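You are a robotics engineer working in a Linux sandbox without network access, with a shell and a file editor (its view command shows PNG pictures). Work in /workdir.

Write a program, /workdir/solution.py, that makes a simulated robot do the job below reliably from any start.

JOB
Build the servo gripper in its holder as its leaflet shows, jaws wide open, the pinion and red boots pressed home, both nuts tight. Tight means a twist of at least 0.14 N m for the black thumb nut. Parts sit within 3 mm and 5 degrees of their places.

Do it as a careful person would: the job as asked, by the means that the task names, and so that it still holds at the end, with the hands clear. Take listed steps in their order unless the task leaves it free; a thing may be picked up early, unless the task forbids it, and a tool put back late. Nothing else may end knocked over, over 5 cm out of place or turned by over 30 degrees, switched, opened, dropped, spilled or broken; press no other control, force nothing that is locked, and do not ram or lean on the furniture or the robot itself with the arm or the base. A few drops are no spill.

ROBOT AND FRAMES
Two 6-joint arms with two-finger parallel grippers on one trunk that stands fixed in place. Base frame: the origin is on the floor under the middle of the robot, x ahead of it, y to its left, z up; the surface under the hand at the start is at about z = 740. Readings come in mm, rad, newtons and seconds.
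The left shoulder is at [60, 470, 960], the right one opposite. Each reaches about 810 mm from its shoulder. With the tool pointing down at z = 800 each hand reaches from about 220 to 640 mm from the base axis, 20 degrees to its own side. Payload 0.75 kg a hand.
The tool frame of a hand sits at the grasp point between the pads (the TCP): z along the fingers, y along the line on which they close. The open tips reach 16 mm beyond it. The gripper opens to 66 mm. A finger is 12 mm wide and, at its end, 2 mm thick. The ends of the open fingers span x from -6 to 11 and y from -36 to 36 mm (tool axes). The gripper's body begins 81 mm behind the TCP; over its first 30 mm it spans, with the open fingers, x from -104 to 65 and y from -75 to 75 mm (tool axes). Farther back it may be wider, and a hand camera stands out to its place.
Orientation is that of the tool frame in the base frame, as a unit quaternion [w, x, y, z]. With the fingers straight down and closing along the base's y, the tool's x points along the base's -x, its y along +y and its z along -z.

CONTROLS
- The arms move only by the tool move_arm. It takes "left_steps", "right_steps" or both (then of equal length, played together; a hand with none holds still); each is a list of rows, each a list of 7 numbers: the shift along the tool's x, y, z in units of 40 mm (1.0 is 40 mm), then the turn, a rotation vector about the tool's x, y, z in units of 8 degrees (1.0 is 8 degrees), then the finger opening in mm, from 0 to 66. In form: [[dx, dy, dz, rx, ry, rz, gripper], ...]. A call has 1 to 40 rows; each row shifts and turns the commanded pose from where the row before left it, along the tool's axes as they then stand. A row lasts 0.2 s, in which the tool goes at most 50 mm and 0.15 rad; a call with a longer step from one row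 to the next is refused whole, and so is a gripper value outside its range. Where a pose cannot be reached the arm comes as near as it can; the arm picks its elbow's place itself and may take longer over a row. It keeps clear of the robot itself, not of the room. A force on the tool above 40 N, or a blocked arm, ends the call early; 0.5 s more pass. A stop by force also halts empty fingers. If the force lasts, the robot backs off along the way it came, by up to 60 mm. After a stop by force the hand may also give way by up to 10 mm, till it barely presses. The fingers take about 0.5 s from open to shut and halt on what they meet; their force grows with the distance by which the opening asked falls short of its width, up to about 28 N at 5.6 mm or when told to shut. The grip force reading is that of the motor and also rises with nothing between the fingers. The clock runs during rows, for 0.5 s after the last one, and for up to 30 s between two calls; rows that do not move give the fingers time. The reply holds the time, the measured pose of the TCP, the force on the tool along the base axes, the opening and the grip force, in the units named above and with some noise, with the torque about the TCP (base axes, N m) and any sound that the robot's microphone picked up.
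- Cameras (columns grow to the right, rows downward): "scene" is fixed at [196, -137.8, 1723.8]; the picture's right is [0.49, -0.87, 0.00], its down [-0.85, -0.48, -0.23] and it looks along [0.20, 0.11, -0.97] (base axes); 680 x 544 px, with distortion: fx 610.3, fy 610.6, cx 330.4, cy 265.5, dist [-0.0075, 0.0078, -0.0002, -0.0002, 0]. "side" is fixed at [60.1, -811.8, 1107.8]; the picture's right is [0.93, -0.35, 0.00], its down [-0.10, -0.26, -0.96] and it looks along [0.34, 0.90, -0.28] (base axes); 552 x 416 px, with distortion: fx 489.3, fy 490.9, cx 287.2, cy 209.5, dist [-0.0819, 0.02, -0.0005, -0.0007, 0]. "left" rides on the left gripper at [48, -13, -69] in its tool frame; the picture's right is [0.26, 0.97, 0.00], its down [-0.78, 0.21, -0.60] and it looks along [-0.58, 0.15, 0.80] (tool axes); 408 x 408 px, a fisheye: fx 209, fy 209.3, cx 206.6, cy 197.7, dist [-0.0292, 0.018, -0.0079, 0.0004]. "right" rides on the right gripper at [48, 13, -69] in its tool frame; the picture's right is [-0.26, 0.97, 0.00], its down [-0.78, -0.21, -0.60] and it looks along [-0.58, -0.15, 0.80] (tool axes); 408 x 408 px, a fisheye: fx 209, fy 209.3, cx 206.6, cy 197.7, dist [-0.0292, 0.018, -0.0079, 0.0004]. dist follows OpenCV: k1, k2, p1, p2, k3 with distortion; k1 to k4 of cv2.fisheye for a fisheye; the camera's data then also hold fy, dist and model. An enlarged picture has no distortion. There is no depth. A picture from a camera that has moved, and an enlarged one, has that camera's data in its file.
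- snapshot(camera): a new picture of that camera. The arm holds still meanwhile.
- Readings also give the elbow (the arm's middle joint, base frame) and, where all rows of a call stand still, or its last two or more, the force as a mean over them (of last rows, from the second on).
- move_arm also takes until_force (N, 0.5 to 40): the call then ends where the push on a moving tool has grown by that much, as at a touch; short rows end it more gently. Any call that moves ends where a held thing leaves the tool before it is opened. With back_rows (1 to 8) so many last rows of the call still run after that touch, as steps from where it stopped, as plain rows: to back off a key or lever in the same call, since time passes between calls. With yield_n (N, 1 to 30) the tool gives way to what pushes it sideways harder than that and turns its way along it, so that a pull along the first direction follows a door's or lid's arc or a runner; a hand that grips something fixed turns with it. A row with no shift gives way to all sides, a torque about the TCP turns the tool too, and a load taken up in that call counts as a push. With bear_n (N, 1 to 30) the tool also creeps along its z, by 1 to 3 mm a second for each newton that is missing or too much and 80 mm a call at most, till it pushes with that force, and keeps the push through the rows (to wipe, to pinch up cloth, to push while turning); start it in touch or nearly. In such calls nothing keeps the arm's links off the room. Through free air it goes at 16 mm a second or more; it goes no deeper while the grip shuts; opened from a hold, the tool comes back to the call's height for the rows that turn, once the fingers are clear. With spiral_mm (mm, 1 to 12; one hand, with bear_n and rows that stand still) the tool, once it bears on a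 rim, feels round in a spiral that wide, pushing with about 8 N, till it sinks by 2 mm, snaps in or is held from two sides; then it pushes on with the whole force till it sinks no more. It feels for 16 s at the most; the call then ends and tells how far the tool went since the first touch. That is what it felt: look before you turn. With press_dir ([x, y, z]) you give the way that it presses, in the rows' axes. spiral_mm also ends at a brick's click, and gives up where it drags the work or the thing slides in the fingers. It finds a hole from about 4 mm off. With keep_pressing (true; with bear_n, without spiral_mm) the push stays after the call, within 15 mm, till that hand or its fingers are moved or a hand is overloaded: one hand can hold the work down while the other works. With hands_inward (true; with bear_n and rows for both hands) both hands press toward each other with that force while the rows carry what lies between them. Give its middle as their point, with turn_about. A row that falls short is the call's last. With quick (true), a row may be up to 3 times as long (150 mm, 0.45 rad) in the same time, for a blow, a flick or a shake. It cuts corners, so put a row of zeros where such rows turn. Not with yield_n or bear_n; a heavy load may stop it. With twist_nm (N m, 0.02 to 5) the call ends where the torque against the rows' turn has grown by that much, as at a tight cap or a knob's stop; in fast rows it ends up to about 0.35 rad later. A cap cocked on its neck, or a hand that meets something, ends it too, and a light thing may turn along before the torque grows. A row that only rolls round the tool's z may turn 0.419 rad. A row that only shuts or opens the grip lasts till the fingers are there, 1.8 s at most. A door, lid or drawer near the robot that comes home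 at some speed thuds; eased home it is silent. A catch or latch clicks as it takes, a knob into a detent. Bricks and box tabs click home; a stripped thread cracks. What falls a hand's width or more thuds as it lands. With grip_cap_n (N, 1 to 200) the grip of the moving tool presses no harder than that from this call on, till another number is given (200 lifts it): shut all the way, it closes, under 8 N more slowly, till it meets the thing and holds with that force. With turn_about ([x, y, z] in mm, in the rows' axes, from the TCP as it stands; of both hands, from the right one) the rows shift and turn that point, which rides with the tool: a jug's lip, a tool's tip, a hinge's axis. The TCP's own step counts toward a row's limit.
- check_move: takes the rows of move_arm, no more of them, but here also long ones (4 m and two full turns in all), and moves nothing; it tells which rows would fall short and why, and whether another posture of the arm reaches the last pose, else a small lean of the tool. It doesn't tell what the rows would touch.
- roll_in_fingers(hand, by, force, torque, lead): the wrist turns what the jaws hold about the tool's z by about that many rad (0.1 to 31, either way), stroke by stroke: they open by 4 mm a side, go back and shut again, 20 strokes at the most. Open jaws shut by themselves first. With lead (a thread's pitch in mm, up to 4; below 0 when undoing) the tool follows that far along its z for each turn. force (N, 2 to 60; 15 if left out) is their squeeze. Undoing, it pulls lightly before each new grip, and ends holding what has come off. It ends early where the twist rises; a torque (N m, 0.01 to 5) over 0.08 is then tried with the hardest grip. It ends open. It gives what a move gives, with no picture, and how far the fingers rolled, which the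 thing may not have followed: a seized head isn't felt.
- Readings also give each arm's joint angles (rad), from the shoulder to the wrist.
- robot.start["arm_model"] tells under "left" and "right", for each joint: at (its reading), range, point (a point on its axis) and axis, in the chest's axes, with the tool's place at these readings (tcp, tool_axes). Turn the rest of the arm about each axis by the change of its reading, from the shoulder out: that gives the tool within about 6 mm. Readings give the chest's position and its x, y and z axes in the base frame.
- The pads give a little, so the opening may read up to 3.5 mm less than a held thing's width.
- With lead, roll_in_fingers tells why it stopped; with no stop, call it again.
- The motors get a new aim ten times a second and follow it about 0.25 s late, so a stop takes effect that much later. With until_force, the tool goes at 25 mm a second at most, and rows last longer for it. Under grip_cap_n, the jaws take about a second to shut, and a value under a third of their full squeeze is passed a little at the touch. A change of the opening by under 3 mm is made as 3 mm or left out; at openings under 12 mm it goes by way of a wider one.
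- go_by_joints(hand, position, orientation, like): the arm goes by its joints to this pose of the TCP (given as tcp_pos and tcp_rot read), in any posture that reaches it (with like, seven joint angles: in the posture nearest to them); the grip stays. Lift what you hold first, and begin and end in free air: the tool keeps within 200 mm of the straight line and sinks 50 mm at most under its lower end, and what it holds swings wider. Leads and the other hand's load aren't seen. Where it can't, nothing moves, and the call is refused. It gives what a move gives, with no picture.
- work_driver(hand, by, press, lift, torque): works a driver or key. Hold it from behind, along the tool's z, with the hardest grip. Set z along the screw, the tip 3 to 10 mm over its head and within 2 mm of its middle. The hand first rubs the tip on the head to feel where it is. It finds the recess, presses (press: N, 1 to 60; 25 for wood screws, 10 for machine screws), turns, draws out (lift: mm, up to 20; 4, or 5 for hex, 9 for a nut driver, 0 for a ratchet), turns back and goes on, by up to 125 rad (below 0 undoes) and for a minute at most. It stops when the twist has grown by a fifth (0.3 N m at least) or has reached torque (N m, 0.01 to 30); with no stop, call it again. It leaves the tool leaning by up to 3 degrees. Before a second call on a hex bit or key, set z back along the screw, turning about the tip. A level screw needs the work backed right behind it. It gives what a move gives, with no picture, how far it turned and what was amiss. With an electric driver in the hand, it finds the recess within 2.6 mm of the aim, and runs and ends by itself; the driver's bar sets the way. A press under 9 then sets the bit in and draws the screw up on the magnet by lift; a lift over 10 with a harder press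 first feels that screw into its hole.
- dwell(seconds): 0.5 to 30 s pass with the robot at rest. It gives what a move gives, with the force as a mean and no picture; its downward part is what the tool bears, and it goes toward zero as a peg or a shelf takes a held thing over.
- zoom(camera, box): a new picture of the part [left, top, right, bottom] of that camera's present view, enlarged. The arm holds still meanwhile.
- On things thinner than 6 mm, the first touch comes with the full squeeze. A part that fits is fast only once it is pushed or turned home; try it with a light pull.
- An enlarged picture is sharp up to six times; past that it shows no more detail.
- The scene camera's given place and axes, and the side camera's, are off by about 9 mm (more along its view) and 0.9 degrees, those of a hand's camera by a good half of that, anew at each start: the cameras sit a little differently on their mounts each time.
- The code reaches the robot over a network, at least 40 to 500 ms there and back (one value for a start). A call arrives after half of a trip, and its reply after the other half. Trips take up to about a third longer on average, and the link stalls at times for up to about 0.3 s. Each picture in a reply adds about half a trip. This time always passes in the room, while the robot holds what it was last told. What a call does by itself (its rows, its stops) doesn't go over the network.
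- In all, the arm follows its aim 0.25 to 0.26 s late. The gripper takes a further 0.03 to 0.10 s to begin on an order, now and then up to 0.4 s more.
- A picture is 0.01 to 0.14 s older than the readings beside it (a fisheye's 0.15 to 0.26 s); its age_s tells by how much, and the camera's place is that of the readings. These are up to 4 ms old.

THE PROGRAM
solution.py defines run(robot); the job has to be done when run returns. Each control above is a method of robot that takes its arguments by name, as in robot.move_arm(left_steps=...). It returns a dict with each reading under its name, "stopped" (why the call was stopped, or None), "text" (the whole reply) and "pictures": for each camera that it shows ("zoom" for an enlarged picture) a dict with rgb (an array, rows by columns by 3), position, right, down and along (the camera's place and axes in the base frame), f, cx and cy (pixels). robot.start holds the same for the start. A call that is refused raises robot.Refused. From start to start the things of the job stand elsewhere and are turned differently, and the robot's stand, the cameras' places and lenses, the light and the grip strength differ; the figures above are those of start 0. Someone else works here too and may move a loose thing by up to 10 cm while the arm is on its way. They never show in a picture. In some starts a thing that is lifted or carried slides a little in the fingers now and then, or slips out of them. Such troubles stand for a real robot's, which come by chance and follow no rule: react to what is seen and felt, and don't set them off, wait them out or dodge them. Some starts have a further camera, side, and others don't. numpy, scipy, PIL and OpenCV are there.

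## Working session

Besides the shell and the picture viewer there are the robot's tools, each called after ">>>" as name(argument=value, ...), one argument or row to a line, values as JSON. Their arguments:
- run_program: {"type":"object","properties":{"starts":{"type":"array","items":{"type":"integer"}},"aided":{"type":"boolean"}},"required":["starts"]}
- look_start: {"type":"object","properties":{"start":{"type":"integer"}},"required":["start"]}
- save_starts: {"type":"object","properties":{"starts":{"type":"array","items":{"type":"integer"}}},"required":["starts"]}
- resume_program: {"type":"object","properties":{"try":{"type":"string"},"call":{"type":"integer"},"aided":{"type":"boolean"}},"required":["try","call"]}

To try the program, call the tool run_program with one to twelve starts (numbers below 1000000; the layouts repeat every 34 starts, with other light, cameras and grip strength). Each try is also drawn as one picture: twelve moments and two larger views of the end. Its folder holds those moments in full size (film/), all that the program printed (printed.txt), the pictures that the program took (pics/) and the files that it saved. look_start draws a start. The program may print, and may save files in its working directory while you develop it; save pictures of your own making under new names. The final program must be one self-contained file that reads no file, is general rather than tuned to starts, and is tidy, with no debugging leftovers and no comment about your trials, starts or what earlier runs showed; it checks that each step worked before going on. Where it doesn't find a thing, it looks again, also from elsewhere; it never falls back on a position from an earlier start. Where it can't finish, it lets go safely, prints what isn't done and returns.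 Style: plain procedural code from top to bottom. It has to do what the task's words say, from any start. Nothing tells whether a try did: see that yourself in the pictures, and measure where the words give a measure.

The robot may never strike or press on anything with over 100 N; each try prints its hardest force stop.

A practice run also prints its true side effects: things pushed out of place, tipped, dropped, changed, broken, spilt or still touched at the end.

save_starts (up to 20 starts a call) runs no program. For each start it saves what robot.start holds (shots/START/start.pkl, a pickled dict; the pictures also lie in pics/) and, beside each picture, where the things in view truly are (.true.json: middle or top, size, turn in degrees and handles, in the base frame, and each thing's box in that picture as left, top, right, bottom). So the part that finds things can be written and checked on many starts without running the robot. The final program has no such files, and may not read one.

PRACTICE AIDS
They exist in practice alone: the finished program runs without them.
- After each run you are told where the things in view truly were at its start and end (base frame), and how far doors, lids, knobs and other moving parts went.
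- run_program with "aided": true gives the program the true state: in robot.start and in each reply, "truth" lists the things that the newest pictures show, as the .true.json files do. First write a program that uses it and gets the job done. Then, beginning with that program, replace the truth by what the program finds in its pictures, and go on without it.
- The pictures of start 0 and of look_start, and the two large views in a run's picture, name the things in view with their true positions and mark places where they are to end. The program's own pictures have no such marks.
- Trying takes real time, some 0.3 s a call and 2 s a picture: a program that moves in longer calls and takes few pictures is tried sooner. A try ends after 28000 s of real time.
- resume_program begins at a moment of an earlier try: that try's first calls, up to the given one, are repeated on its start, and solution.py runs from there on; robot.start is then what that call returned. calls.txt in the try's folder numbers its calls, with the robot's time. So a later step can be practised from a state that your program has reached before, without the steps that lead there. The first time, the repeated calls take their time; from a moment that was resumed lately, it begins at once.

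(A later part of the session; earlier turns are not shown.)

```bash
cd /workdir && cat src/i_survey.py
```

```text
# ---------------------------------------------------------------------------
# Finding things on the table by their colours and outlines
# ---------------------------------------------------------------------------

# Logarithms of red over green, blue over green and brightness, each against the green mat's.
TONES = {"mat": (0, 0, 0), "shade": (0, 0, -0.45), "board": (-0.35, -0.12, -0.35), "tape": (0.3, -0.62, 0.05),
         "blue": (-0.28, 0.66, -0.5), "yellow": (0.35, -1.1, -0.05), "orange": (0.65, -0.52, -0.33), "red": (1.2, 0, -0.55),
         "black": (0.08, 0.04, -1.1), "dark": (0.13, 0.1, -0.55), "grey": (0.15, 0.12, -0.1), "white": (0.17, 0.08, 0.35)}
MAT = ["mat", "shade"]
COLOURS = {"holder": ["white", "grey", "dark", "black"], "servo": ["black", "dark"], "plate": ["blue"], "pinion": ["orange"],
           "rack": ["white", "grey"], "cover": ["yellow", "tape"], "nut": ["black", "dark"], "boot": ["red"]}
REACHED = (200, 800, -420, 420)
MAP_STEP = 2.0

# The share of a kind's edges that a picture has to show; a nut's knurled rim is not in its shape.
EDGES_NEEDED = {kind: 0.33 for kind in SHAPES} | {"nut": 0.22}

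# Views of the holder that show up an arm's offsets: lean, swing and roll of the tool in degrees, and distance.
CALIBRATION_VIEWS = [(10, 0, 0, 125), (20, 35, 60, 105), (40, 20, 140, 115), (15, -20, 20, 90),
                     (25, -35, -65, 110), (35, -10, -140, 90)]


def viewing_pose(work, arm, target, lean, swing, roll, distance):
    """A pose in free air with the target ahead of the fingers; it leans as much more as the reach needs."""
    heading = np.arctan2(*(target - arm["shoulder"])[1::-1])
    for more in range(0, 60, 5):
        pose = tool_along(heading + swing * DEG * (1 - more / 80), (lean + more) * DEG) @ turn_z(roll * DEG)
        pose = shift(target) @ pose @ shift(15, 0, -distance)
        pose = lifted(pose, max(0.0, travel_height(work) + 12 - lowest_point(arm, pose)))
        if posture_cost(arm, pose) < 3:
            return pose
    return None


def go_and_look(work, target, swing, distance):
    """Bring the nearer hand to where it sees the target. Gives its camera, or None."""
    for arm in sorted(work["arms"].values(), key=lambda arm: np.linalg.norm(target - arm["shoulder"])):
        for lean in (25, 5):
            pose = viewing_pose(work, arm, target, lean, swing, 0, distance)
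            if pose is not None:
                make_room(work, arm)
                travel(work, arm, pose, WIDE_OPEN)
                return arm["hand"]
    return None


def calibrate(work, arm):
    """Learn the offsets of an arm's joints and camera. Tells whether enough views were good."""
    make_room(work, arm)
    surprises, fingers = [], False
    for angles in CALIBRATION_VIEWS:
        pose = viewing_pose(work, arm, apply(holder_pose(work), [0, 0, 35]), *angles)
        if pose is None:
            continue
        travel(work, arm, pose, WIDE_OPEN)
        fingers = fingers or look_at_fingers(work, arm)
        fit = look_at_housing(work, arm["hand"])
        surprises += [fit["surprise"]] if fit["good"] else []
    note("calibrated", arm["hand"], len(surprises), known(work, arm["hand"] + " base"), known(work, "holder"), known(work, arm["hand"] + " joints") / DEG, six(from_six(known(work, arm["hand"]))))  #D
    if not fingers or len(surprises) < 4:
        return False
    arm["looseness"] = np.clip(arm["looseness"] * np.sqrt(np.mean(surprises[1:]) / 3), 0.7, 5)
    note("looseness", arm["looseness"])  #D
    return True


def mark_colours(view):
    """Give each pixel of a view the name of the nearest tone."""
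    rgb = view["rgb"] + 4
    green = (rgb[..., 1] > 1.08 * rgb[..., 0]) & (rgb[..., 1] > 1.04 * rgb[..., 2]) & (rgb[..., 1] > 60)
    logs = np.log(rgb / (np.median(rgb[green], axis=0) if green.mean() > 0.02 else rgb.mean() * np.array([0.93, 1.12, 0.96])))
    tones = np.dstack([logs[..., 0] - logs[..., 1], logs[..., 2] - logs[..., 1], logs.mean(axis=2)])
    view["colours"] = np.argmin([np.sum(((tones - tone) * [1, 1, 0.35]) ** 2, axis=2) for tone in TONES.values()], axis=0)
    return view


def coloured(view, names):
    return np.isin(view["colours"], [list(TONES).index(name) for name in names])


def without(view, mask):
    """The view with bare mat in place of what the mask covers."""
    return dict(view, colours=np.where(mask, list(TONES).index("mat"), view["colours"]))


def on_level(view, camera, pixel, height):
    """The point of the room at that height which a pixel shows."""
    ray = camera[:3, :3] @ [*((pixel - view["centre"]) / view["f"]), 1]
    return camera[:3, 3] + ray * (height - camera[2, 3]) / ray[2]


def paint(image, view, bodies, corner=(0, 0), scale=1.0):
    """Fill the outlines of bodies that are given in the camera's frame."""
    for shape, pose in bodies:
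        for corners in shape["pieces"]:
            pixels = (project(view, apply(pose, corners)) - corner) * scale
            cv2.fillConvexPoly(image, cv2.convexHull(np.round(np.clip(pixels, -3000, 3000) * 16).astype(np.int32)), 1, shift=4)
    return image


def covered_by(work, view, bodies, grow=0):
    """The pixels of a view that bodies of the room cover, and so many more all round."""
    mask = paint(np.zeros(view["rgb"].shape[:2], np.uint8), view, placed(inverse(true_camera(work, view)), bodies))
    return cv2.dilate(mask, np.ones((2 * grow + 1,) * 2)) > 0


def shapes_of(kind):
    return [SHAPES["holder"], SHAPES["housing"]] if kind == "holder" else [SHAPES[kind]]


def scan(work, view, kind, poses, radius, grain):
    """Slide each pose by up to radius mm to where its outline is full of the kind's colour and stands free.

    The poses share one middle. Gives pairs of score and pose, the best first.
    """
    camera, middle = true_camera(work, view), middle_of(kind, poses[0])
    to_camera = inverse(camera)
    seen = apply(to_camera, middle)
    if seen[2] < 40:
        return []
    scale = seen[2] / view["f"] / grain
    half = int((max(np.linalg.norm(shape["corners"] - centre_of(kind), axis=1).max() for shape in shapes_of(kind)) * 1.2 + 6) / grain)
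    span = int(radius / grain)
    grid = np.dstack(np.meshgrid(*[np.arange(-half - span, half + span + 1) / scale] * 2)) + project(view, seen)
    inside = np.all((grid >= 0) & (grid < view["size"]), axis=2)
    own, other = (sample(mask.astype(np.float32), grid) * inside for mask in (coloured(view, COLOURS[kind]), ~coloured(view, MAT)))
    if own.sum() * grain ** 2 < 100:
        return []
    around, matches = (0.7 * own + 0.3 * other).astype(np.float32), []
    for pose in poses:
        mask = paint(np.zeros((2 * half + 1,) * 2, np.float32), view, [(shape, to_camera @ pose) for shape in shapes_of(kind)],
                     project(view, seen) - half / scale, scale)
        ring = cv2.dilate(mask, np.ones((int(10 / grain) | 1,) * 2)) - mask
        score = (cv2.matchTemplate(own.astype(np.float32), mask / (mask.sum() + 1), cv2.TM_CCORR)
                 - cv2.matchTemplate(around, ring / (ring.sum() + 1), cv2.TM_CCORR))
        _, best, _, place = cv2.minMaxLoc(score)
        target = on_level(view, camera, project(view, seen) + (np.array(place) - span) / scale, middle[2])
        matches.append((best, shift(target - middle) @ pose))
    return sorted(matches, key=lambda match: -match[0])


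def candidates(work, view, kind, centre, radius):
    """The likeliest places of a kind within the radius of the centre."""
    matches, count = [], int(np.ceil(radius / 80))
    for offset in itertools.product((np.arange(count) - (count - 1) / 2) * 160, repeat=2):
        matches += scan(work, view, kind, lying_at(work, kind, centre[:2] + offset, RESTS[kind][:1], 15), 85, 2.0)[:1]
    chosen = []
    for score, pose in sorted(matches, key=lambda match: -match[0]):
        middle = middle_of(kind, pose)
        if np.hypot(*(middle - centre)[:2]) < radius and all(np.linalg.norm(middle - other) > 20 for _, other in chosen):
            chosen.append((score, middle))
    note("candidates", kind, [("%.2f" % s, p[:2].round()) for s, p in chosen[:4]])  #D
    return [middle for score, middle in chosen[:3] if score > max(0.12, chosen[0][0] - 0.25)]


def any_side_down(kind):
    """Turns that put each side of a part, and each direction in between, downward."""
    turns = []
    for tilt in np.arange(0, 181, 15 if SYMMETRY[kind] > 2 else 22.5) * DEG:
        count = 1 if SYMMETRY[kind] > 2 or np.sin(tilt) < 0.1 else 4 * int(1.3 + 3 * np.sin(tilt)) // SYMMETRY[kind]
        turns += [turn_y(tilt) @ turn_z(2 * np.pi * k / count / SYMMETRY[kind]) for k in range(count)]
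    return turns


def marks_seen(view, bodies, screens):
    """How much of the marks on the bodies a view shows; that tells their ends apart."""
    edges = seen_edges(view, [(dict(shape, edges=shape["marks"], rounds=[]), pose) for shape, pose in bodies], screens)
    return match_edges(view, *edge_pixels(view, edges), 1.5)[1].mean() if len(edges) > 5 else 0.0


def close_view(work, camera, kind, middles):
    """An enlarged picture that holds a thing of that kind at any of these places, and the camera's pose for it."""
    reach = np.linalg.norm(SHAPES[kind]["high"] - SHAPES[kind]["low"]) / 2 + 22
    view = take_view(work, camera, np.vstack([middle + reach * np.vstack([np.eye(3), -np.eye(3)]) for middle in middles]), 0)
    return dict(view, eye=true_camera(work, view), screens=hand_screens(work, view))


def fit_guess(view, kind, guess, bodies, starts=None):
    """Refine a guess of a thing's pose by a view, and add to its score how well it fits."""
    to_camera, pivot = inverse(view["eye"]), shift(middle_of(kind, guess["pose"]))
    own, screens = [(shape, to_camera @ guess["pose"]) for shape in shapes_of(kind)], view["screens"] + placed(to_camera, bodies)
    if starts:
        fit = locate(view, own, to_camera @ pivot, guess["doubt"], screens, [about(to_camera, start) for start in starts], 4.0, 2)
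    else:
        fit = fit_edges(view, own, to_camera @ pivot, guess["doubt"], screens)
    score = (fit["found"] + 0.4 * marks_seen(view, placed(fit["motion"], own), screens)) * min(1.0, fit["count"] / 40)
    return {"pose": about(pivot, from_six(fit["six"])) @ guess["pose"], "score": guess["score"] + score,
            "doubt": np.linalg.inv(np.linalg.inv(guess["doubt"]) + fit["information"]) + spread(1.0, 1.5)}


def examine(work, camera, kind, middle, tumbled):
    """Look closely at what may be a thing of that kind. Gives guesses of its pose, the best first.

    One that has not tumbled lies on the table as it came.
    """
    make_room(work, work["arms"].get(camera))
    view = mark_colours(close_view(work, camera, kind, [middle]))
    poses = lying_at(work, kind, middle, *((any_side_down(kind), 15) if tumbled else (RESTS[kind][:1], 7.5)))
    matches = scan(work, view, kind, poses, *((24, 1.2) if tumbled else (14, 0.8)))
    if tumbled and np.linalg.norm((middle - holder_pose(work)[:3, 3])[:2]) < 120:
        rise_by = shift((view["eye"][:3, 3] - middle) * 55 / (view["eye"][2, 3] - middle[2]))
        matches += scan(work, view, kind, [rise_by @ pose for pose in poses], 24, 1.2)
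    guesses, tried = [], []
    for score, pose in sorted(matches, key=lambda match: -match[0] - 0.05 * (np.abs(match[1][2, :3]).max() > 0.99)):
        if len(tried) < (36 if tumbled else 5) and all(np.linalg.norm(apart(kind, pose, other)[3:]) > 25 * DEG for other in tried):
            tried.append(pose)
            doubt = spread([2.5, 2.5, 1.5], 10 if tumbled else [0.3, 0.3, 5])
            guesses.append(fit_guess(view, kind, {"pose": pose, "doubt": doubt, "score": score}, []))
    guesses.sort(key=lambda guess: -guess["score"])
    note("examine", kind, tumbled, [("%.2f" % g["score"], six(g["pose"])) for g in guesses[:3]])  #D
    if guesses: sketch(view, "examine %s %.2f" % (kind, guesses[0]["score"]), [(shape, inverse(view["eye"]) @ guesses[0]["pose"]) for shape in shapes_of(kind)])  #D
    return [dict(guess, view=view) for guess in guesses]


def cross_examine(work, part, guesses, tumbled):
    """Choose among guesses of a part's pose, and find how high it lies, by two views of a hand. Gives the pose, or None."""
    kind, bodies = part["kind"], obstacles(work, but=part, fixtures=False)
    first, middle = guesses[0]["view"], middle_of(kind, guesses[0]["pose"])
    ray = (first["eye"][:3, 3] - middle) / (first["eye"][2, 3] - middle[2])
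    top = travel_height(work) + 10 if np.linalg.norm((middle - holder_pose(work)[:3, 3])[:2]) < 120 else table_height(work) + 40
    ends = [middle + ray * (height - middle[2]) for height in (table_height(work), top)]
    views = []
    for swing in (-40, 40):
        camera = go_and_look(work, np.mean(ends, axis=0), swing, 105)
        views += [close_view(work, camera, kind, ends)] if camera else []
    results = []
    for guess in guesses[:12]:
        low = resting(work, kind, guess["pose"])[2, 3] - guess["pose"][2, 3]
        heights = np.arange(low, top - middle_of(kind, guess["pose"])[2], 6) if tumbled else [low]
        along = np.concatenate([ray, np.zeros(3)]) * (40 if tumbled else 1)
        trials = []
        for order in itertools.permutations(views):
            trial = dict(guess, doubt=guess["doubt"] + np.outer(along, along))
            for view in order:
                starts = [shift(ray * height) for height in heights] if view is order[0] else None
                trial = fit_guess(view, kind, trial, bodies, starts)
            trials.append(trial)
        results.append(max(trials, key=lambda trial: trial["score"]))
    results.sort(key=lambda result: -result["score"])
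    note("cross", kind, len(views), [("%.2f" % g["score"], six(g["pose"])) for g in results[:3]], truth(kind))  #D
    for view in [first] + views: sketch(view, "cross %s %.2f" % (kind, results[0]["score"]), [(SHAPES[kind], inverse(view["eye"]) @ results[0]["pose"])])  #D
    if DEV["sketch"]: pickle.dump((dict(work, robot=None), part, guesses, views, tumbled), open("dbg/cross_%d.pkl" % DEV["n"], "wb")) if tumbled else None  #D
    return results[0]["pose"] if results[0]["score"] > 0.7 + 0.3 * len(views) else None


def search(work, view, part, centre, radius, tumbled):
    """The pose of a missing part within the radius of the centre, or None."""
    kind = part["kind"]
    places = [examine(work, view["camera"], kind, middle, tumbled) for middle in candidates(work, view, kind, centre, radius)]
    guesses = max([guesses for guesses in places if guesses], key=lambda guesses: guesses[0]["score"], default=[{"score": 0}])
    if guesses[0]["score"] < (0.5 if tumbled else 1.2):
        return None
    pose = cross_examine(work, part, guesses, tumbled) if tumbled or kind == "boot" else guesses[0]["pose"]
    flat = None if pose is None else laid_flat(work, kind, pose)
    return pose if flat is None else flat


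def look_at_part(work, camera, part, mm, degrees):
    """Find a loose part about where it is thought to lie. Gives how far it was from there, or None."""
    kind, flat = part["kind"], laid_flat(work, part["kind"], part["pose"])
    pose = part["pose"] if flat is None else flat
    view = take_view(work, camera, apply(pose, SHAPES[kind]["corners"]), 4 + 2 * mm)
    middle = shift(middle_of(kind, pose))
    screens = hand_screens(work, view) + placed(inverse(true_camera(work, view)), obstacles(work, but=part, fixtures=False))
    doubt = spread(min(mm, 2.5), min(degrees, 5)) if flat is None else spread([mm, mm, 0.8], [0.3, 0.3, degrees])
    fit = refine(work, view, [(SHAPES[kind], inverse(middle) @ pose)],
                 lambda estimate: inverse(true_camera(work, view, estimate)) @ middle, doubt, screens, EDGES_NEEDED[kind])
    if not fit["good"]:
        return None
    eye = true_camera(work, view)
    seen = eye @ fit["seen"]
    if flat is not None:
        seen = shift(on_level(view, eye, project(view, fit["seen"][:3, 3]), middle[2, 3])) @ turn_z(yaw_of(seen))
    note("part", kind, flat is not None, six(inverse(middle) @ seen))  #D
    part["pose"] = seen @ inverse(middle) @ pose
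    return np.linalg.norm(to_six(inverse(middle) @ seen) * [1, 1, 1, 20, 20, 20])


def overview(work):
    """The scene camera's whole view, with the arms out of it."""
    make_room(work)
    return mark_colours(take_view(work, "scene"))


def find_holder(work):
    """Tells whether the holder with its housing was found."""
    view = overview(work)
    for middle in candidates(work, view, "holder", np.array([520, 0, 0]), 320):
        for guess in examine(work, "scene", "holder", middle, False)[:1]:
            if guess["score"] > 1.0:
                work["estimate"][UNKNOWNS["holder"]] = [*guess["pose"][:2, 3], TABLE_HEIGHT, yaw_of(guess["pose"])]
                if look_at_housing(work, "scene")["good"]:
                    return True
    return False


def solid_body(corners):
    corners = np.asarray(corners, float)
    return make_shape([{"corners": corners, "edges": segment(corners[0], corners[1])}]), np.eye(4)


def map_table(work, view):
    """From a view without the kit: the free mat, and what else stands there as rough solids."""
    x0, x1, y0, y1 = REACHED
    x, y = np.meshgrid(np.arange(x0, x1, MAP_STEP), np.arange(y0, y1, MAP_STEP), indexing="ij")
    table = table_height(work)
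    pixels = project(view, apply(inverse(true_camera(work, view)), np.dstack([x, y, 0 * x + table])))
    shown = np.all((pixels >= 0) & (pixels < view["size"]), axis=2)
    mat, yellow, white = (sample(coloured(view, names).astype(np.float32), pixels) > 0.5
                          for names in (MAT, ["yellow", "tape"], ["white"]))
    tape = cv2.dilate(yellow.astype(np.uint8), np.ones((3, 3))) > cv2.morphologyEx(np.uint8(~mat), cv2.MORPH_OPEN, np.ones((9, 9)))
    taken = cv2.morphologyEx(np.uint8(~(mat | tape) | ~shown), cv2.MORPH_OPEN, np.ones((3, 3)))
    work["mat room"] = cv2.distanceTransform(np.pad(1 - taken, 1), cv2.DIST_L2, 5)[1:-1, 1:-1] * MAP_STEP
    top = cv2.convexHull(np.argwhere(work["mat room"] > 12)[:, ::-1].astype(np.int32))
    taken *= cv2.fillConvexPoly(np.zeros_like(taken), top, 1)
    work["fixtures"] = []
    for contour in cv2.findContours(taken, cv2.RETR_EXTERNAL, cv2.CHAIN_APPROX_NONE)[0]:
        blob = cv2.drawContours(np.zeros_like(taken), [contour], -1, 1, -1)
        width = 2 * MAP_STEP * cv2.distanceTransform(blob, cv2.DIST_L2, 5).max()
        is_label = width < 32 and white[blob > 0].mean() > 0.3 and blob.sum() * MAP_STEP ** 2 > 2.5 * width ** 2
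        if width > 10 and not is_label and white[blob > 0].sum() * MAP_STEP ** 2 < 8000:
            polygon = cv2.boxPoints(cv2.minAreaRect(contour))[:, ::-1] * MAP_STEP + [x0, y0]
            work["fixtures"].append(solid_body(raised(polygon, table, table + min(85, 1.6 * width))))
    sheet = cv2.morphologyEx(np.uint8(white & shown), cv2.MORPH_OPEN, np.ones((14, 14))) > 0
    sheet &= x > known(work, "holder")[0] + 60
    if sheet.sum() > 300:
        foot = np.percentile(x[sheet], 1)
        work["fixtures"].append(solid_body([[foot + back, side, table + up] for side in (y0, y1) for back, up in ((0, 0), (90, 0), (90, 280))]))
    if DEV["sketch"]: cv2.imwrite("dbg/map_%d.png" % DEV["n"], np.uint8(np.dstack([taken * 255, np.minimum(work["mat room"] * 4, 255), sheet * 255]))[::-1, ::-1])  #D
    note("fixtures", [((s["low"] + s["high"])[:2] / 2 - known(work, "holder")[:2]).round() for s, _ in work["fixtures"] if s["high"][1] > known(work, "holder")[1] - 225])  #D


def mat_room(work, x, y):
    """How far a place is from the mat's edge and from things that are not of the kit."""
    row, column = int((x - REACHED[0]) / MAP_STEP), int((y - REACHED[2]) / MAP_STEP)
    rows, columns = work["mat room"].shape
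    return work["mat room"][row, column] if 0 <= row < rows and 0 <= column < columns else 0.0


def changes(picture, before):
    """Where a picture differs from an earlier one of the same camera."""
    ratio = np.log((picture + 12) / (before + 12))
    differs = np.abs(ratio - np.median(ratio, axis=(0, 1))).max(axis=2) > 0.14
    return cv2.dilate(cv2.morphologyEx(np.uint8(differs), cv2.MORPH_OPEN, np.ones((3, 3))), np.ones((3, 3))) > 0


def lose(part):
    """The part is not where it was thought to be, and may lie any way up."""
    part.update(state="loose", pose=None, last=part["last"] if part["pose"] is None else part["pose"])


def find_part(work, view, changed, part):
    """The pose of a missing part: where the table has changed, else anywhere on it, else from the hands."""
    kind, centre = part["kind"], holder_pose(work)[:3, 3]
    known_bodies, pose = obstacles(work, fixtures=False), None
    if part["last"] is not None:
        alike = [body for body in known_bodies if any(body[0] is SHAPES[other] for other in HOLDS if COLOURS[other] == COLOURS[kind])]
        likely = (changed | covered_by(work, view, [(SHAPES[kind], part["last"])], 5)) & ~covered_by(work, view, alike, 1)
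        pose = search(work, without(view, ~likely), part, centre, 380, True)
    if pose is None:
        pose = search(work, without(view, covered_by(work, view, known_bodies, 2)), part, centre, 380, False)
    for offset in ((90, 0), (0, 120), (0, -120), (-150, 90), (-150, -110)):
        camera = go_and_look(work, centre + [*offset, 0], 0, 170) if pose is None else None
        if camera:
            near = mark_colours(take_view(work, camera))
            hidden = known_bodies + placed(true_camera(work, near), hand_screens(work, near))
            pose = search(work, without(near, covered_by(work, near, hidden, 3)), part, centre + [*offset, 0], 150, True)
    return pose


def survey(work):
    """Look the table over, and find each loose part that is not where it was. Gives the scene camera's picture."""
    view = overview(work)
    look_at_housing(work, "scene")
    changed = changes(view["rgb"], view["rgb"] if work["before"] is None else work["before"])
    loose = [part for part in work["parts"] if part["state"] == "loose"]
    for part in loose:
        if part["pose"] is not None and changed[covered_by(work, view, [(SHAPES[part["kind"]], part["pose"])])].mean() > 0.15:
            if look_at_part(work, "scene", part, 1.5, 2) is None:
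                lose(part)
    for part in loose:
        if part["pose"] is None:
            part["pose"] = find_part(work, view, changed, part)
    map_table(work, without(view, covered_by(work, view, obstacles(work, fixtures=False), 2)))
    return view["rgb"]
```

```bash
cd /workdir && cat src/j_handling.py src/k_steps.py
```

```text
# ---------------------------------------------------------------------------
# Taking parts and setting them down
# ---------------------------------------------------------------------------

LOOK_HEIGHT = 45.0

# The hardest squeeze for each kind, in newtons. A rubber boot has to stay open for its post.
SQUEEZE = {kind: 200 for kind in HOLDS} | {"boot": 9}


def look_in_hand(work, arm, mm, degrees):
    """Find how the part sits in the fingers, searching farther if it has slid. Tells whether it was found."""
    kind, before = arm["holds"]["kind"], arm["in hand"]
    tool, best = inverse(true_mount(work, arm)), {"found": 0.0}
    pivot = tool @ shift(TIP)
    about_up = (true_tool(work, arm)[2, :3] if arm["grasp"]["use"] == "askew" else np.zeros(3)) * 15 * DEG
    for mm, degrees, turns in ((mm, degrees, 1), (7, 9, 5)):
        view = take_view(work, arm["hand"], apply(true_tool(work, arm) @ before, SHAPES[kind]["corners"]), 3 + 2 * mm)
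        starts = [np.eye(4)] + [turn(axis * k) for axis in (np.array([0, degrees * DEG, 0]), about_up)
                                for k in range(-turns, turns + 1) if k and axis.any()]
        screens = hand_screens(work, view, load=False) + placed(inverse(true_camera(work, view)) @ holder_pose(work), built_bodies(work))
        fit = locate(view, [(SHAPES[kind], tool @ before)], pivot,
                     spread([mm, 0.8, mm], [1.0 + 8 * about_up.any(), 2 * degrees, 1.0 + 8 * about_up.any()]), screens,
                     [about(pivot, start) for start in starts], 2.5 * mm, keep=2 + turns)
        note("in hand", "found %.2f n %d" % (fit["found"], fit["count"]), six(from_six(fit["six"])))  #D
        sketch(view, "in hand", [(SHAPES[kind], fit["motion"] @ tool @ before)], screens)  #D
        if fit["count"] > 20 and fit["found"] > best["found"] + 0.04:
            best = fit
        if best["found"] > max(1.3 * EDGES_NEEDED[kind], 0.8 * arm["best found"]):
            break
    if best["found"] < max(EDGES_NEEDED[kind], 0.55 * arm["best found"]):
        return False
    arm["in hand"], arm["best found"] = about(shift(TIP), from_six(best["six"])) @ before, best["found"]
    return True


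def grasp_pose(work, arm, part, grasp):
    """Where the tool has to be for the grasp, or None if it does not work there."""
    cost, pose = best_hold(work, arm, part["kind"], part["pose"], grasp, obstacles(work, but=part), APPROACH_GAP - 1, lenient=True)
    if cost > 29:
        return None
    part["pose"] = pose
    return pose @ grasp["pose"]


def grip(work, arm, kind):
    """Shut the fingers on a part. Gives their opening."""
    set_grip(work, arm, 0, 2, grip_cap_n=SQUEEZE[kind])
    for _ in range(3 if SQUEEZE[kind] < 28 else 0):
        before = arm["opening"]
        if before - set_grip(work, arm, 0, 2) < 0.6:
            break
    return arm["opening"]


def pick_up(work, arm, part, grasp):
    """Take a loose part and lift it off the table. Tells whether it is seen in the fingers."""
    make_room(work, arm)
    travel(work, arm, lifted(grasp_pose(work, arm, part, grasp), LOOK_HEIGHT), WIDE_OPEN)
    off = look_at_part(work, arm["hand"], part, 5, 8)
    if off is not None and off > 2:
        off = look_at_part(work, arm["hand"], part, 1.5, 3)
    if off is None:
        lose(part)
        return False
    pose = grasp_pose(work, arm, part, grasp)
    if pose is None:
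        return False
    opening = min(grasp["width"] + 2 * APPROACH_GAP, WIDE_OPEN)
    glide(work, arm, lifted(pose, 24), 6.0, grip=opening)
    if sink(work, arm, pose, (14, 5, 0)):
        look_at_part(work, arm["hand"], part, 1.5, 3)
        width = grip(work, arm, part["kind"])
        note("gripped", width, grasp["width"], truth(part["kind"]))  #D
        if max(grasp["width"] * (1 if grasp["use"] == "build" else 0.6) - 5.5, 0.3) < width < grasp["width"] + 1.5:
            slip = to_six(inverse(true_tool(work, arm) @ shift(TIP)) @ part["pose"] @ grasp["pose"] @ shift(TIP))
            note("slip", six(from_six(slip)))  #D
            arm.update({"holds": part, "width": width, "grasp": grasp, "best found": 0.0,
                        "in hand": about(shift(TIP), from_six(slip * [1, 0, 1, 0, 1, 0])) @ inverse(grasp["pose"])})
            part["state"] = "held"
            glide(work, arm, lifted(true_tool(work, arm), 25), 6.0)
            return look_in_hand(work, arm, 1.0, 1.5)
        set_grip(work, arm, opening)
    glide(work, arm, within_reach(arm, lifted(true_tool(work, arm), 30)), 8.0)
    lose(part)
    return False


def carrying_to(arm, pose):
    """Where the tool has to be for the held part to have this pose."""
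    return pose @ inverse(arm["in hand"])


def hold_for(work, arm, pose):
    """The cost of having the held part at a pose, and the pose, turned as its symmetry allows and as the hand needs it.

    The hold counts as the planned one unless the part has slid in the fingers.
    """
    grasp = dict(arm["grasp"], pose=inverse(arm["in hand"]))
    slid = to_six(inverse(arm["grasp"]["pose"] @ shift(TIP)) @ grasp["pose"] @ shift(TIP))
    as_planned = np.linalg.norm(slid[:3]) < 3 and np.linalg.norm(slid[3:]) < 5 * DEG
    return best_hold(work, arm, arm["holds"]["kind"], pose, arm["grasp"] if as_planned else grasp,
                     obstacles(work), RELEASE_GAP - 1, lenient=True)


def let_go(work, arm, width):
    """Open the fingers a little and draw them off upward."""
    ease_off(work, arm)
    start = true_tool(work, arm)
    set_grip(work, arm, min(width + 2 * RELEASE_GAP + 2, WIDE_OPEN), grip_cap_n=200)
    note("opened", miss(work, arm, start)[0].round(1), arm["force"].round())  #D
    arm.update(holds=None, bound=False)
    nudge(work, arm, lifted(start, 8))
    glide(work, arm, within_reach(arm, lifted(start, 40)), 8.0)


def any_spot(work, arm):
    """The best pose on the free mat for the part as it is held."""
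    part = arm["holds"]
    as_taken = shift(-part["pose"][:3, 3]) @ part["pose"]
    choices = [(hold_for(work, arm, spot)[0] + 8 * (rest is as_taken), spot) for place in free_places(work, part)[:6]
               for rest in [*RESTS[part["kind"]], as_taken] for spot in lying_at(work, part["kind"], place, [rest], 30)]
    return min(choices, key=lambda choice: choice[0], default=(0, part["pose"]))[1]


def set_down(work, arm, spot=None):
    """Stand the held part on the table; by touch alone, if it is not seen in the fingers."""
    part = arm["holds"]
    for _ in range(2):
        if spot is None or hold_for(work, arm, spot)[0] > 29:
            spot = any_spot(work, arm)
        spot = hold_for(work, arm, spot)[1]
        travel(work, arm, lifted(carrying_to(arm, spot), 30))
        seen = look_in_hand(work, arm, 2.5, 4)
        if hold_for(work, arm, spot)[0] < 29:
            break
    pose = carrying_to(arm, spot)
    lowest = apply(pose, np.vstack([HAND_CORNERS, finger_points(arm["width"])]))[:, 2].min()
    pose = lifted(pose, max(0.0, table_height(work) + 1 - lowest))
    if seen:
        sink(work, arm, pose, (14, 4))
    arm["bound"] = True
    sink(work, arm, pose, (-2.5,) if seen else np.arange(25.5, -3, -4))
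    let_go(work, arm, max(arm["width"], arm["grasp"]["width"] - 1))
    part.update(state="loose", pose=spot)
    if not seen or look_at_part(work, arm["hand"], part, 3, 6) is None:
        lose(part)


def free_hands(work):
    """After a slip or a failed try: set down what the fingers still pinch, and go clear."""
    for arm in work["arms"].values():
        while arm["holds"]:
            part, arm["width"] = arm["holds"], 0.0
            try:
                ease_off(work, arm)
                arm["bound"] = False
                if set_grip(work, arm, 0, 3) > 1.0:
                    arm["width"] = arm["opening"]
                    glide(work, arm, within_reach(arm, lifted(true_tool(work, arm), 25)), 6.0)
                    set_down(work, arm)
                else:
                    arm["holds"] = None
                    lose(part)
            except Slipped:
                continue
        arm["bound"] = False
        rise(work, arm)
# ---------------------------------------------------------------------------
# Building in
# ---------------------------------------------------------------------------

JAW_OPEN, BOOT_HEIGHT = 39.6, 29.6

# The leaflet's steps in their order, with each part's seat in the housing's frame.
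STEPS = [("servo", shift(10, 0, 7.7)), ("plate", shift(0, 0, 45)), ("pinion", shift(0, 0, 45.5)),
         ("rack", shift(JAW_OPEN, 0, 49)), ("rack", turn_z(np.pi) @ shift(JAW_OPEN, 0, 49)), ("cover", shift(0, 0, 57)),
         ("nut", shift(0, STUD_Y, 65)), ("nut", shift(0, -STUD_Y, 65)),
         ("boot", shift(JAW_OPEN, 0, 49 + BOOT_HEIGHT)), ("boot", turn_z(np.pi) @ shift(JAW_OPEN, 0, 49 + BOOT_HEIGHT))]

# For each kind: how high over its seat it first touches, how far it has to sink from there to be in,
# and how high it may stand once it is let go.
ENTRY = {"servo": 25.5, "plate": 28, "pinion": 4.5, "rack": 9, "cover": 16, "nut": 8, "boot": 20.5}
ENTERED = {kind: 4.2 for kind in ENTRY} | {"pinion": 2.6}
STANDS_HIGH = {kind: 2.8 for kind in ENTRY} | {"pinion": 4.5, "nut": 9.5, "boot": 14}

# For each kind: how truly it has to be aimed in mm, and how far from its middle that still counts.
FITS = {"servo": (0.3, 20), "plate": (0.25, 33), "pinion": (0.25, 12), "rack": (0.3, 35), "cover": (0.25, 33),
        "nut": (0.25, 0), "boot": (0.5, 10)}
OFFSETS = [(0, 0), (0, 0), (0.8, 0), (-0.8, 0), (0, 0.8), (0, -0.8), (1.1, 1.1), (-1.1, -1.1), (1.1, -1.1), (-1.1, 1.1)]


def over_seat(work, arm, seat, height):
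    return carrying_to(arm, lifted(holder_pose(work) @ seat, height))


def seat_miss(work, arm, seat):
    """How the held part lies against its seat, along the holder's axes."""
    pose = inverse(holder_pose(work)) @ true_tool(work, arm) @ arm["in hand"]
    return np.concatenate([pose[:3, 3] - seat[:3, 3], to_six(pose @ inverse(seat))[3:]])


def look_at_built(work, camera, part, heights=(0,)):
    """How a part that was built in lies against its seat, along the seat's axes, or None if it is not seen there."""
    kind, pose = part["kind"], holder_pose(work) @ part["seat"]
    slides = 12 if kind in ("rack", "boot") else 2
    view = take_view(work, camera, swept(apply(pose, SHAPES[kind]["corners"]), heights), 6 + slides)
    to_camera = inverse(true_camera(work, view))
    screens = hand_screens(work, view) + placed(to_camera @ holder_pose(work), built_bodies(work, but=part))
    pivot = to_camera @ pose
    starts = [about(pivot, shift(along, 0, height)) for height in heights for along in ((0, -6, 6) if slides > 2 else (0,))]
    fit = locate(view, [(SHAPES[kind], pivot)], pivot, spread([slides, 1.0, 1.5 + max(heights)], 2), screens, starts, 4)
    note("built", kind, camera, "found %.2f n %d" % (fit["found"], fit["count"]), six(from_six(fit["six"])))  #D
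    sketch(view, "built", [(SHAPES[kind], fit["motion"] @ pivot)], screens)  #D
    return fit["six"] if fit["found"] > EDGES_NEEDED[kind] and fit["count"] > 20 else None


def look_at_seated(work, camera, part):
    """Like look_at_built, for a part that may still stand high."""
    look_at_housing(work, camera)
    return look_at_built(work, camera, part, np.arange(0, STANDS_HIGH[part["kind"]], 3.5))


def is_seated(kind, off):
    """Whether a part that lies so far off its seat is in it, if not yet pressed or screwed home or slid open."""
    if off is None:
        return False
    along = 14 if kind in ("rack", "boot") else 2.8
    turned = abs(off[5]) if SYMMETRY[kind] <= 2 else 0
    return (abs(off[0]) < along and abs(off[1]) < 2.8 and -4 < off[2] < STANDS_HIGH[kind]
            and max(np.hypot(*off[3:5]), turned) < (9 if kind in ("nut", "boot") else 4.5) * DEG)


def jaw_parts(work, seat):
    """The rack and the boot that are built in on the seat's side."""
    return [part for part in work["parts"] if part["state"] == "built" and part["kind"] in ("rack", "boot")
            and part["seat"][0, 3] * seat[0, 3] > 0]


def jaw_place(work, camera, seat):
    """Look how far out the jaw on the seat's side has slid, and keep that in mind. Gives how far, or None."""
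    parts = sorted(jaw_parts(work, seat), key=lambda part: part["kind"])
    off = look_at_built(work, camera, parts[0])
    if not is_seated(parts[0]["kind"], off):
        return None
    place = min(abs((parts[0]["seat"] @ from_six(off))[0, 3]), JAW_OPEN + 1.2)
    for part in parts:
        part["seat"] = shift(np.sign(seat[0, 3]) * place - part["seat"][0, 3], 0, 0) @ part["seat"]
    return place


def find_jaw(work, seat):
    """Like jaw_place, from the scene camera and else from a hand."""
    make_room(work)
    look_at_housing(work, "scene")
    place = jaw_place(work, "scene", seat)
    for swing in (0, 40, -40):
        camera = go_and_look(work, (holder_pose(work) @ seat)[:3, 3], swing, 100) if place is None else None
        if camera:
            look_at_housing(work, camera)
            place = jaw_place(work, camera, seat)
    return place


def seat_now(work, kind, seat):
    """A boot's seat goes with its rack."""
    if kind != "boot":
        return seat
    return shift(jaw_parts(work, seat)[0]["seat"][0, 3] - seat[0, 3], 0, 0) @ seat


def look_again(work, arm, seat, mm, degrees):
    """Look at the held part and at where it is to go. Tells whether it is still held so that it can go there."""
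    seen = look_in_hand(work, arm, mm, degrees)
    look_at_housing(work, arm["hand"])
    return seen and hold_for(work, arm, holder_pose(work) @ seat)[0] < 29


def bring_over(work, arm, seat):
    """Bring the held part close over its seat. Gives the seat, turned as the hand needs it, or None if it can't go in."""
    kind, (cost, pose) = arm["holds"]["kind"], hold_for(work, arm, holder_pose(work) @ seat)
    if cost > 29:
        return None
    angles = stroke_range(work, arm, pose, arm["grasp"]) if kind == "nut" else []
    seat = inverse(holder_pose(work)) @ pose @ turn_z(angles[len(angles) // 4] if len(angles) else 0)
    travel(work, arm, over_seat(work, arm, seat, ENTRY[kind] + 22))
    if not look_again(work, arm, seat, 2.5, 4):
        return None
    if kind == "boot":
        jaw_place(work, arm["hand"], seat)
        seat = seat_now(work, kind, seat)
    sink(work, arm, over_seat(work, arm, seat, ENTRY[kind]), (11,), arm["in hand"][:3, 3])
    return seat if look_again(work, arm, seat, 0.6, 1) else None


def peck(work, arm, seat, offset):
    """One try to get the held part started in its seat, so far off the seat's axis. Tells whether it went in."""
    kind, point = arm["holds"]["kind"], arm["in hand"][:3, 3]
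    pose = over_seat(work, arm, shift(*offset, 0) @ seat, ENTRY[kind])
    take_aim(work, arm, pose, point, *FITS[kind])
    arm["bound"] = True
    for depth in (3.5, 6.0, None):
        if depth:
            swing_by(work, arm, miss(work, arm, pose, point)[0][2] - depth, point)
        else:
            rub(work, arm, pose, point, FITS[kind][1])
        note("peck", offset, depth, six(from_six(seat_miss(work, arm, lifted(seat, ENTRY[kind])))), arm["force"].round())  #D
        if miss(work, arm, pose, point)[0][2] > ENTERED[kind]:
            return True
    return kind == "nut"


def slide_down(work, arm, seat):
    """Lower a part that has gone in for as far as it slides. Gives its height over the seat."""
    kind, point = arm["holds"]["kind"], arm["in hand"][:3, 3]
    height, stalls = seat_miss(work, arm, seat)[2], 0
    while height > 0.3 and stalls < 3:
        before = height
        nudge(work, arm, over_seat(work, arm, seat, max(height - 6, -3.5)), point)
        height = seat_miss(work, arm, seat)[2]
        note("slid", six(from_six(seat_miss(work, arm, seat))), arm["force"].round())  #D
        if before - height < 1.5 and height < (6 if kind == "boot" else 2.5):
            break
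        if before - height < 1.5:
            rub(work, arm, over_seat(work, arm, seat, 0), point, FITS[kind][1], 4.0)
            height, stalls = seat_miss(work, arm, seat)[2], stalls + 1
            note("rubbed", six(from_six(seat_miss(work, arm, seat))), arm["force"].round())  #D
    return height


def draw_out(work, arm, seat):
    """Lift the held part clear of its seat again."""
    kind, point = arm["holds"]["kind"], arm["in hand"][:3, 3]
    ease_off(work, arm)
    for up in np.arange(seat_miss(work, arm, seat)[2] + 6, ENTRY[kind], 6):
        nudge(work, arm, over_seat(work, arm, seat, up), point)
    swing_by(work, arm, ENTRY[kind] + 5 - seat_miss(work, arm, seat)[2], point)
    arm["bound"] = False


def lower_in(work, arm, seat):
    """Get the held part into its seat. Tells whether it went down far enough."""
    kind = arm["holds"]["kind"]
    for offset in OFFSETS:
        sink(work, arm, over_seat(work, arm, seat, ENTRY[kind]), (5,), arm["in hand"][:3, 3])
        entered = peck(work, arm, seat, offset)
        housing_touched(work)
        peek(work, "peck")  #D
        if entered:
            look_again(work, arm, seat, 0.6, 1.5)
            off = seat_miss(work, arm, seat)
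            if np.hypot(*off[:2]) < 3 and kind == "nut" or kind != "nut" and slide_down(work, arm, seat) < STANDS_HIGH[kind]:
                return True
        draw_out(work, arm, seat)
        if not look_again(work, arm, seat, 1.0, 3):
            break
    return False


def press_till_snap(work, arm, point, forces):
    """Press harder and harder till a snap is heard."""
    for newtons in forces:
        if "snap" in work["heard"] or press_down(work, arm, newtons, point):
            break
        note("pressed", newtons, apply(inverse(holder_pose(work)) @ true_tool(work, arm), point).round(1), arm["force"], repr(work["heard"]))  #D
    return "snap" in work["heard"]


def push_outward(work, arm, tool, seat):
    """Slide the jaw that the fingers hold against its end stop. The tool's pose is that for a jaw at JAW_OPEN."""
    for beyond in (1.5, 3.5):
        nudge(work, arm, shift(holder_pose(work)[:3, 0] * np.sign(seat[0, 3]) * beyond) @ tool)
        note("opened out", apply(inverse(holder_pose(work)), -miss(work, arm, tool)[0] + holder_pose(work)[:3, 3]).round(1), arm["force"].round())  #D


def wide_open(seat):
    """The seat of a rack or a boot with its jaw wide open."""
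    return shift(np.sign(seat[0, 3]) * JAW_OPEN - seat[0, 3], 0, 0) @ seat


def build_in(work, arm, seat):
    """Put the held part into its seat and let go of it. If it does not go in, the hand keeps it."""
    part = arm["holds"]
    kind, seat = part["kind"], bring_over(work, arm, seat)
    work["heard"] = ""
    if seat is None or not lower_in(work, arm, seat @ shift(-1.2 * (kind == "rack"), 0, 0)):
        return
    if kind in ("pinion", "boot"):
        press_till_snap(work, arm, arm["in hand"][:3, 3], (8, 12, 16) if kind == "pinion" else (7,))
        ease_off(work, arm)
    if kind in ("rack", "boot"):
        seat = wide_open(seat)
        push_outward(work, arm, over_seat(work, arm, seat, seat_miss(work, arm, seat)[2] - 1), seat)
    if kind == "nut":
        start_thread(work, arm, seat)
    let_go(work, arm, max(arm["width"], arm["grasp"]["width"] - 1))
    part.update(state="built", seat=seat, home="snap" in work["heard"], pose=holder_pose(work) @ seat)
    peek(work, "let go")  #D
    if not is_seated(kind, look_at_seated(work, arm["hand"], part)):
        lose(part)


def push_home(work, part):
    """Press a part that stands on its seat home with the shut fingertips. Tells whether it is home."""
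    pose = holder_pose(work) @ part["seat"]
    top, own = pose @ shift(0, 0, SHAPES[part["kind"]]["high"][2]), (SHAPES[part["kind"]], lifted(pose, -2))
    grasps = grasps_in(np.eye(4), [(0, 0, 0, heading, 0, 0) for heading in range(0, 360, 20)], np.arange(0, 51, 10))
    choices = [(posture_cost(arm, top @ grasp["pose"]) + 3 * grasp["cost"], arm, grasp) for arm in work["arms"].values() for grasp in grasps]
    choices.sort(key=lambda choice: choice[0])
    _, arm, grasp = min(choices[:40], key=lambda choice: choice[0] + crowding_cost(
        work, obstacles(work, but=part), own, top @ choice[2]["pose"], 0))
    make_room(work, arm)
    travel(work, arm, lifted(top @ grasp["pose"], 38), 0)
    off = look_at_seated(work, arm["hand"], part)
    off = np.zeros(6) if off is None else off
    tool = holder_pose(work) @ part["seat"] @ shift(off[0], 0, SHAPES[part["kind"]]["high"][2]) @ grasp["pose"]
    height, work["heard"] = max(off[2], 0), ""
    sink(work, arm, tool, (height + 14, height + 5))
    arm["bound"] = True
    sink(work, arm, tool, np.arange(height, -3, -3))
    press_till_snap(work, arm, TIP, (10, 15, 20, 24, 28, 31))
    height = -miss(work, arm, tool)[0][2]
    peek(work, "pushed")  #D
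    ease_off(work, arm)
    arm["bound"] = False
    housing_touched(work)
    glide(work, arm, within_reach(arm, lifted(tool, 35)), 8.0)
    note("pushed", height, repr(work["heard"]), truth(part["kind"]))  #D
    return "snap" in work["heard"] or height < 0.8


def open_jaw(work, part):
    """Take a jaw by its post or its boot and slide it wide open."""
    holds = list(itertools.product(work["arms"].values(), GRASPS[part["kind"]]))
    costs = hold_costs(work, part, holder_pose(work) @ part["seat"], APPROACH_GAP - 1, ("build",)) + [grasp["cost"] for _, grasp in holds]
    if costs.min() == np.inf:
        return
    arm, grasp = holds[np.argmin(costs)]
    pose = best_hold(work, arm, part["kind"], holder_pose(work) @ part["seat"], grasp, obstacles(work, but=part), APPROACH_GAP - 1)[1]
    in_seat = inverse(holder_pose(work) @ part["seat"]) @ pose @ grasp["pose"]
    make_room(work, arm)
    travel(work, arm, lifted(pose @ grasp["pose"], LOOK_HEIGHT), min(grasp["width"] + 2 * APPROACH_GAP, WIDE_OPEN))
    look_at_housing(work, arm["hand"])
    jaw_place(work, arm["hand"], part["seat"])
    if sink(work, arm, holder_pose(work) @ part["seat"] @ in_seat, (24, 14, 5, 0)):
        arm["bound"] = True
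        grip(work, arm, part["kind"])
        push_outward(work, arm, holder_pose(work) @ wide_open(part["seat"]) @ in_seat, part["seat"])
        housing_touched(work)
    let_go(work, arm, grasp["width"])


def keep_open(work, part):
    """See to it that a jaw is wide open. Tells whether it is."""
    for tries_left in (2, 1, 0):
        place = find_jaw(work, part["seat"])
        note("jaw", place, truth("rack"), truth("holder"))  #D
        if place is None or place > JAW_OPEN - (0.8 if tries_left == 2 else 1.5):
            return place is not None
        if tries_left:
            open_jaw(work, part)
    return False
```

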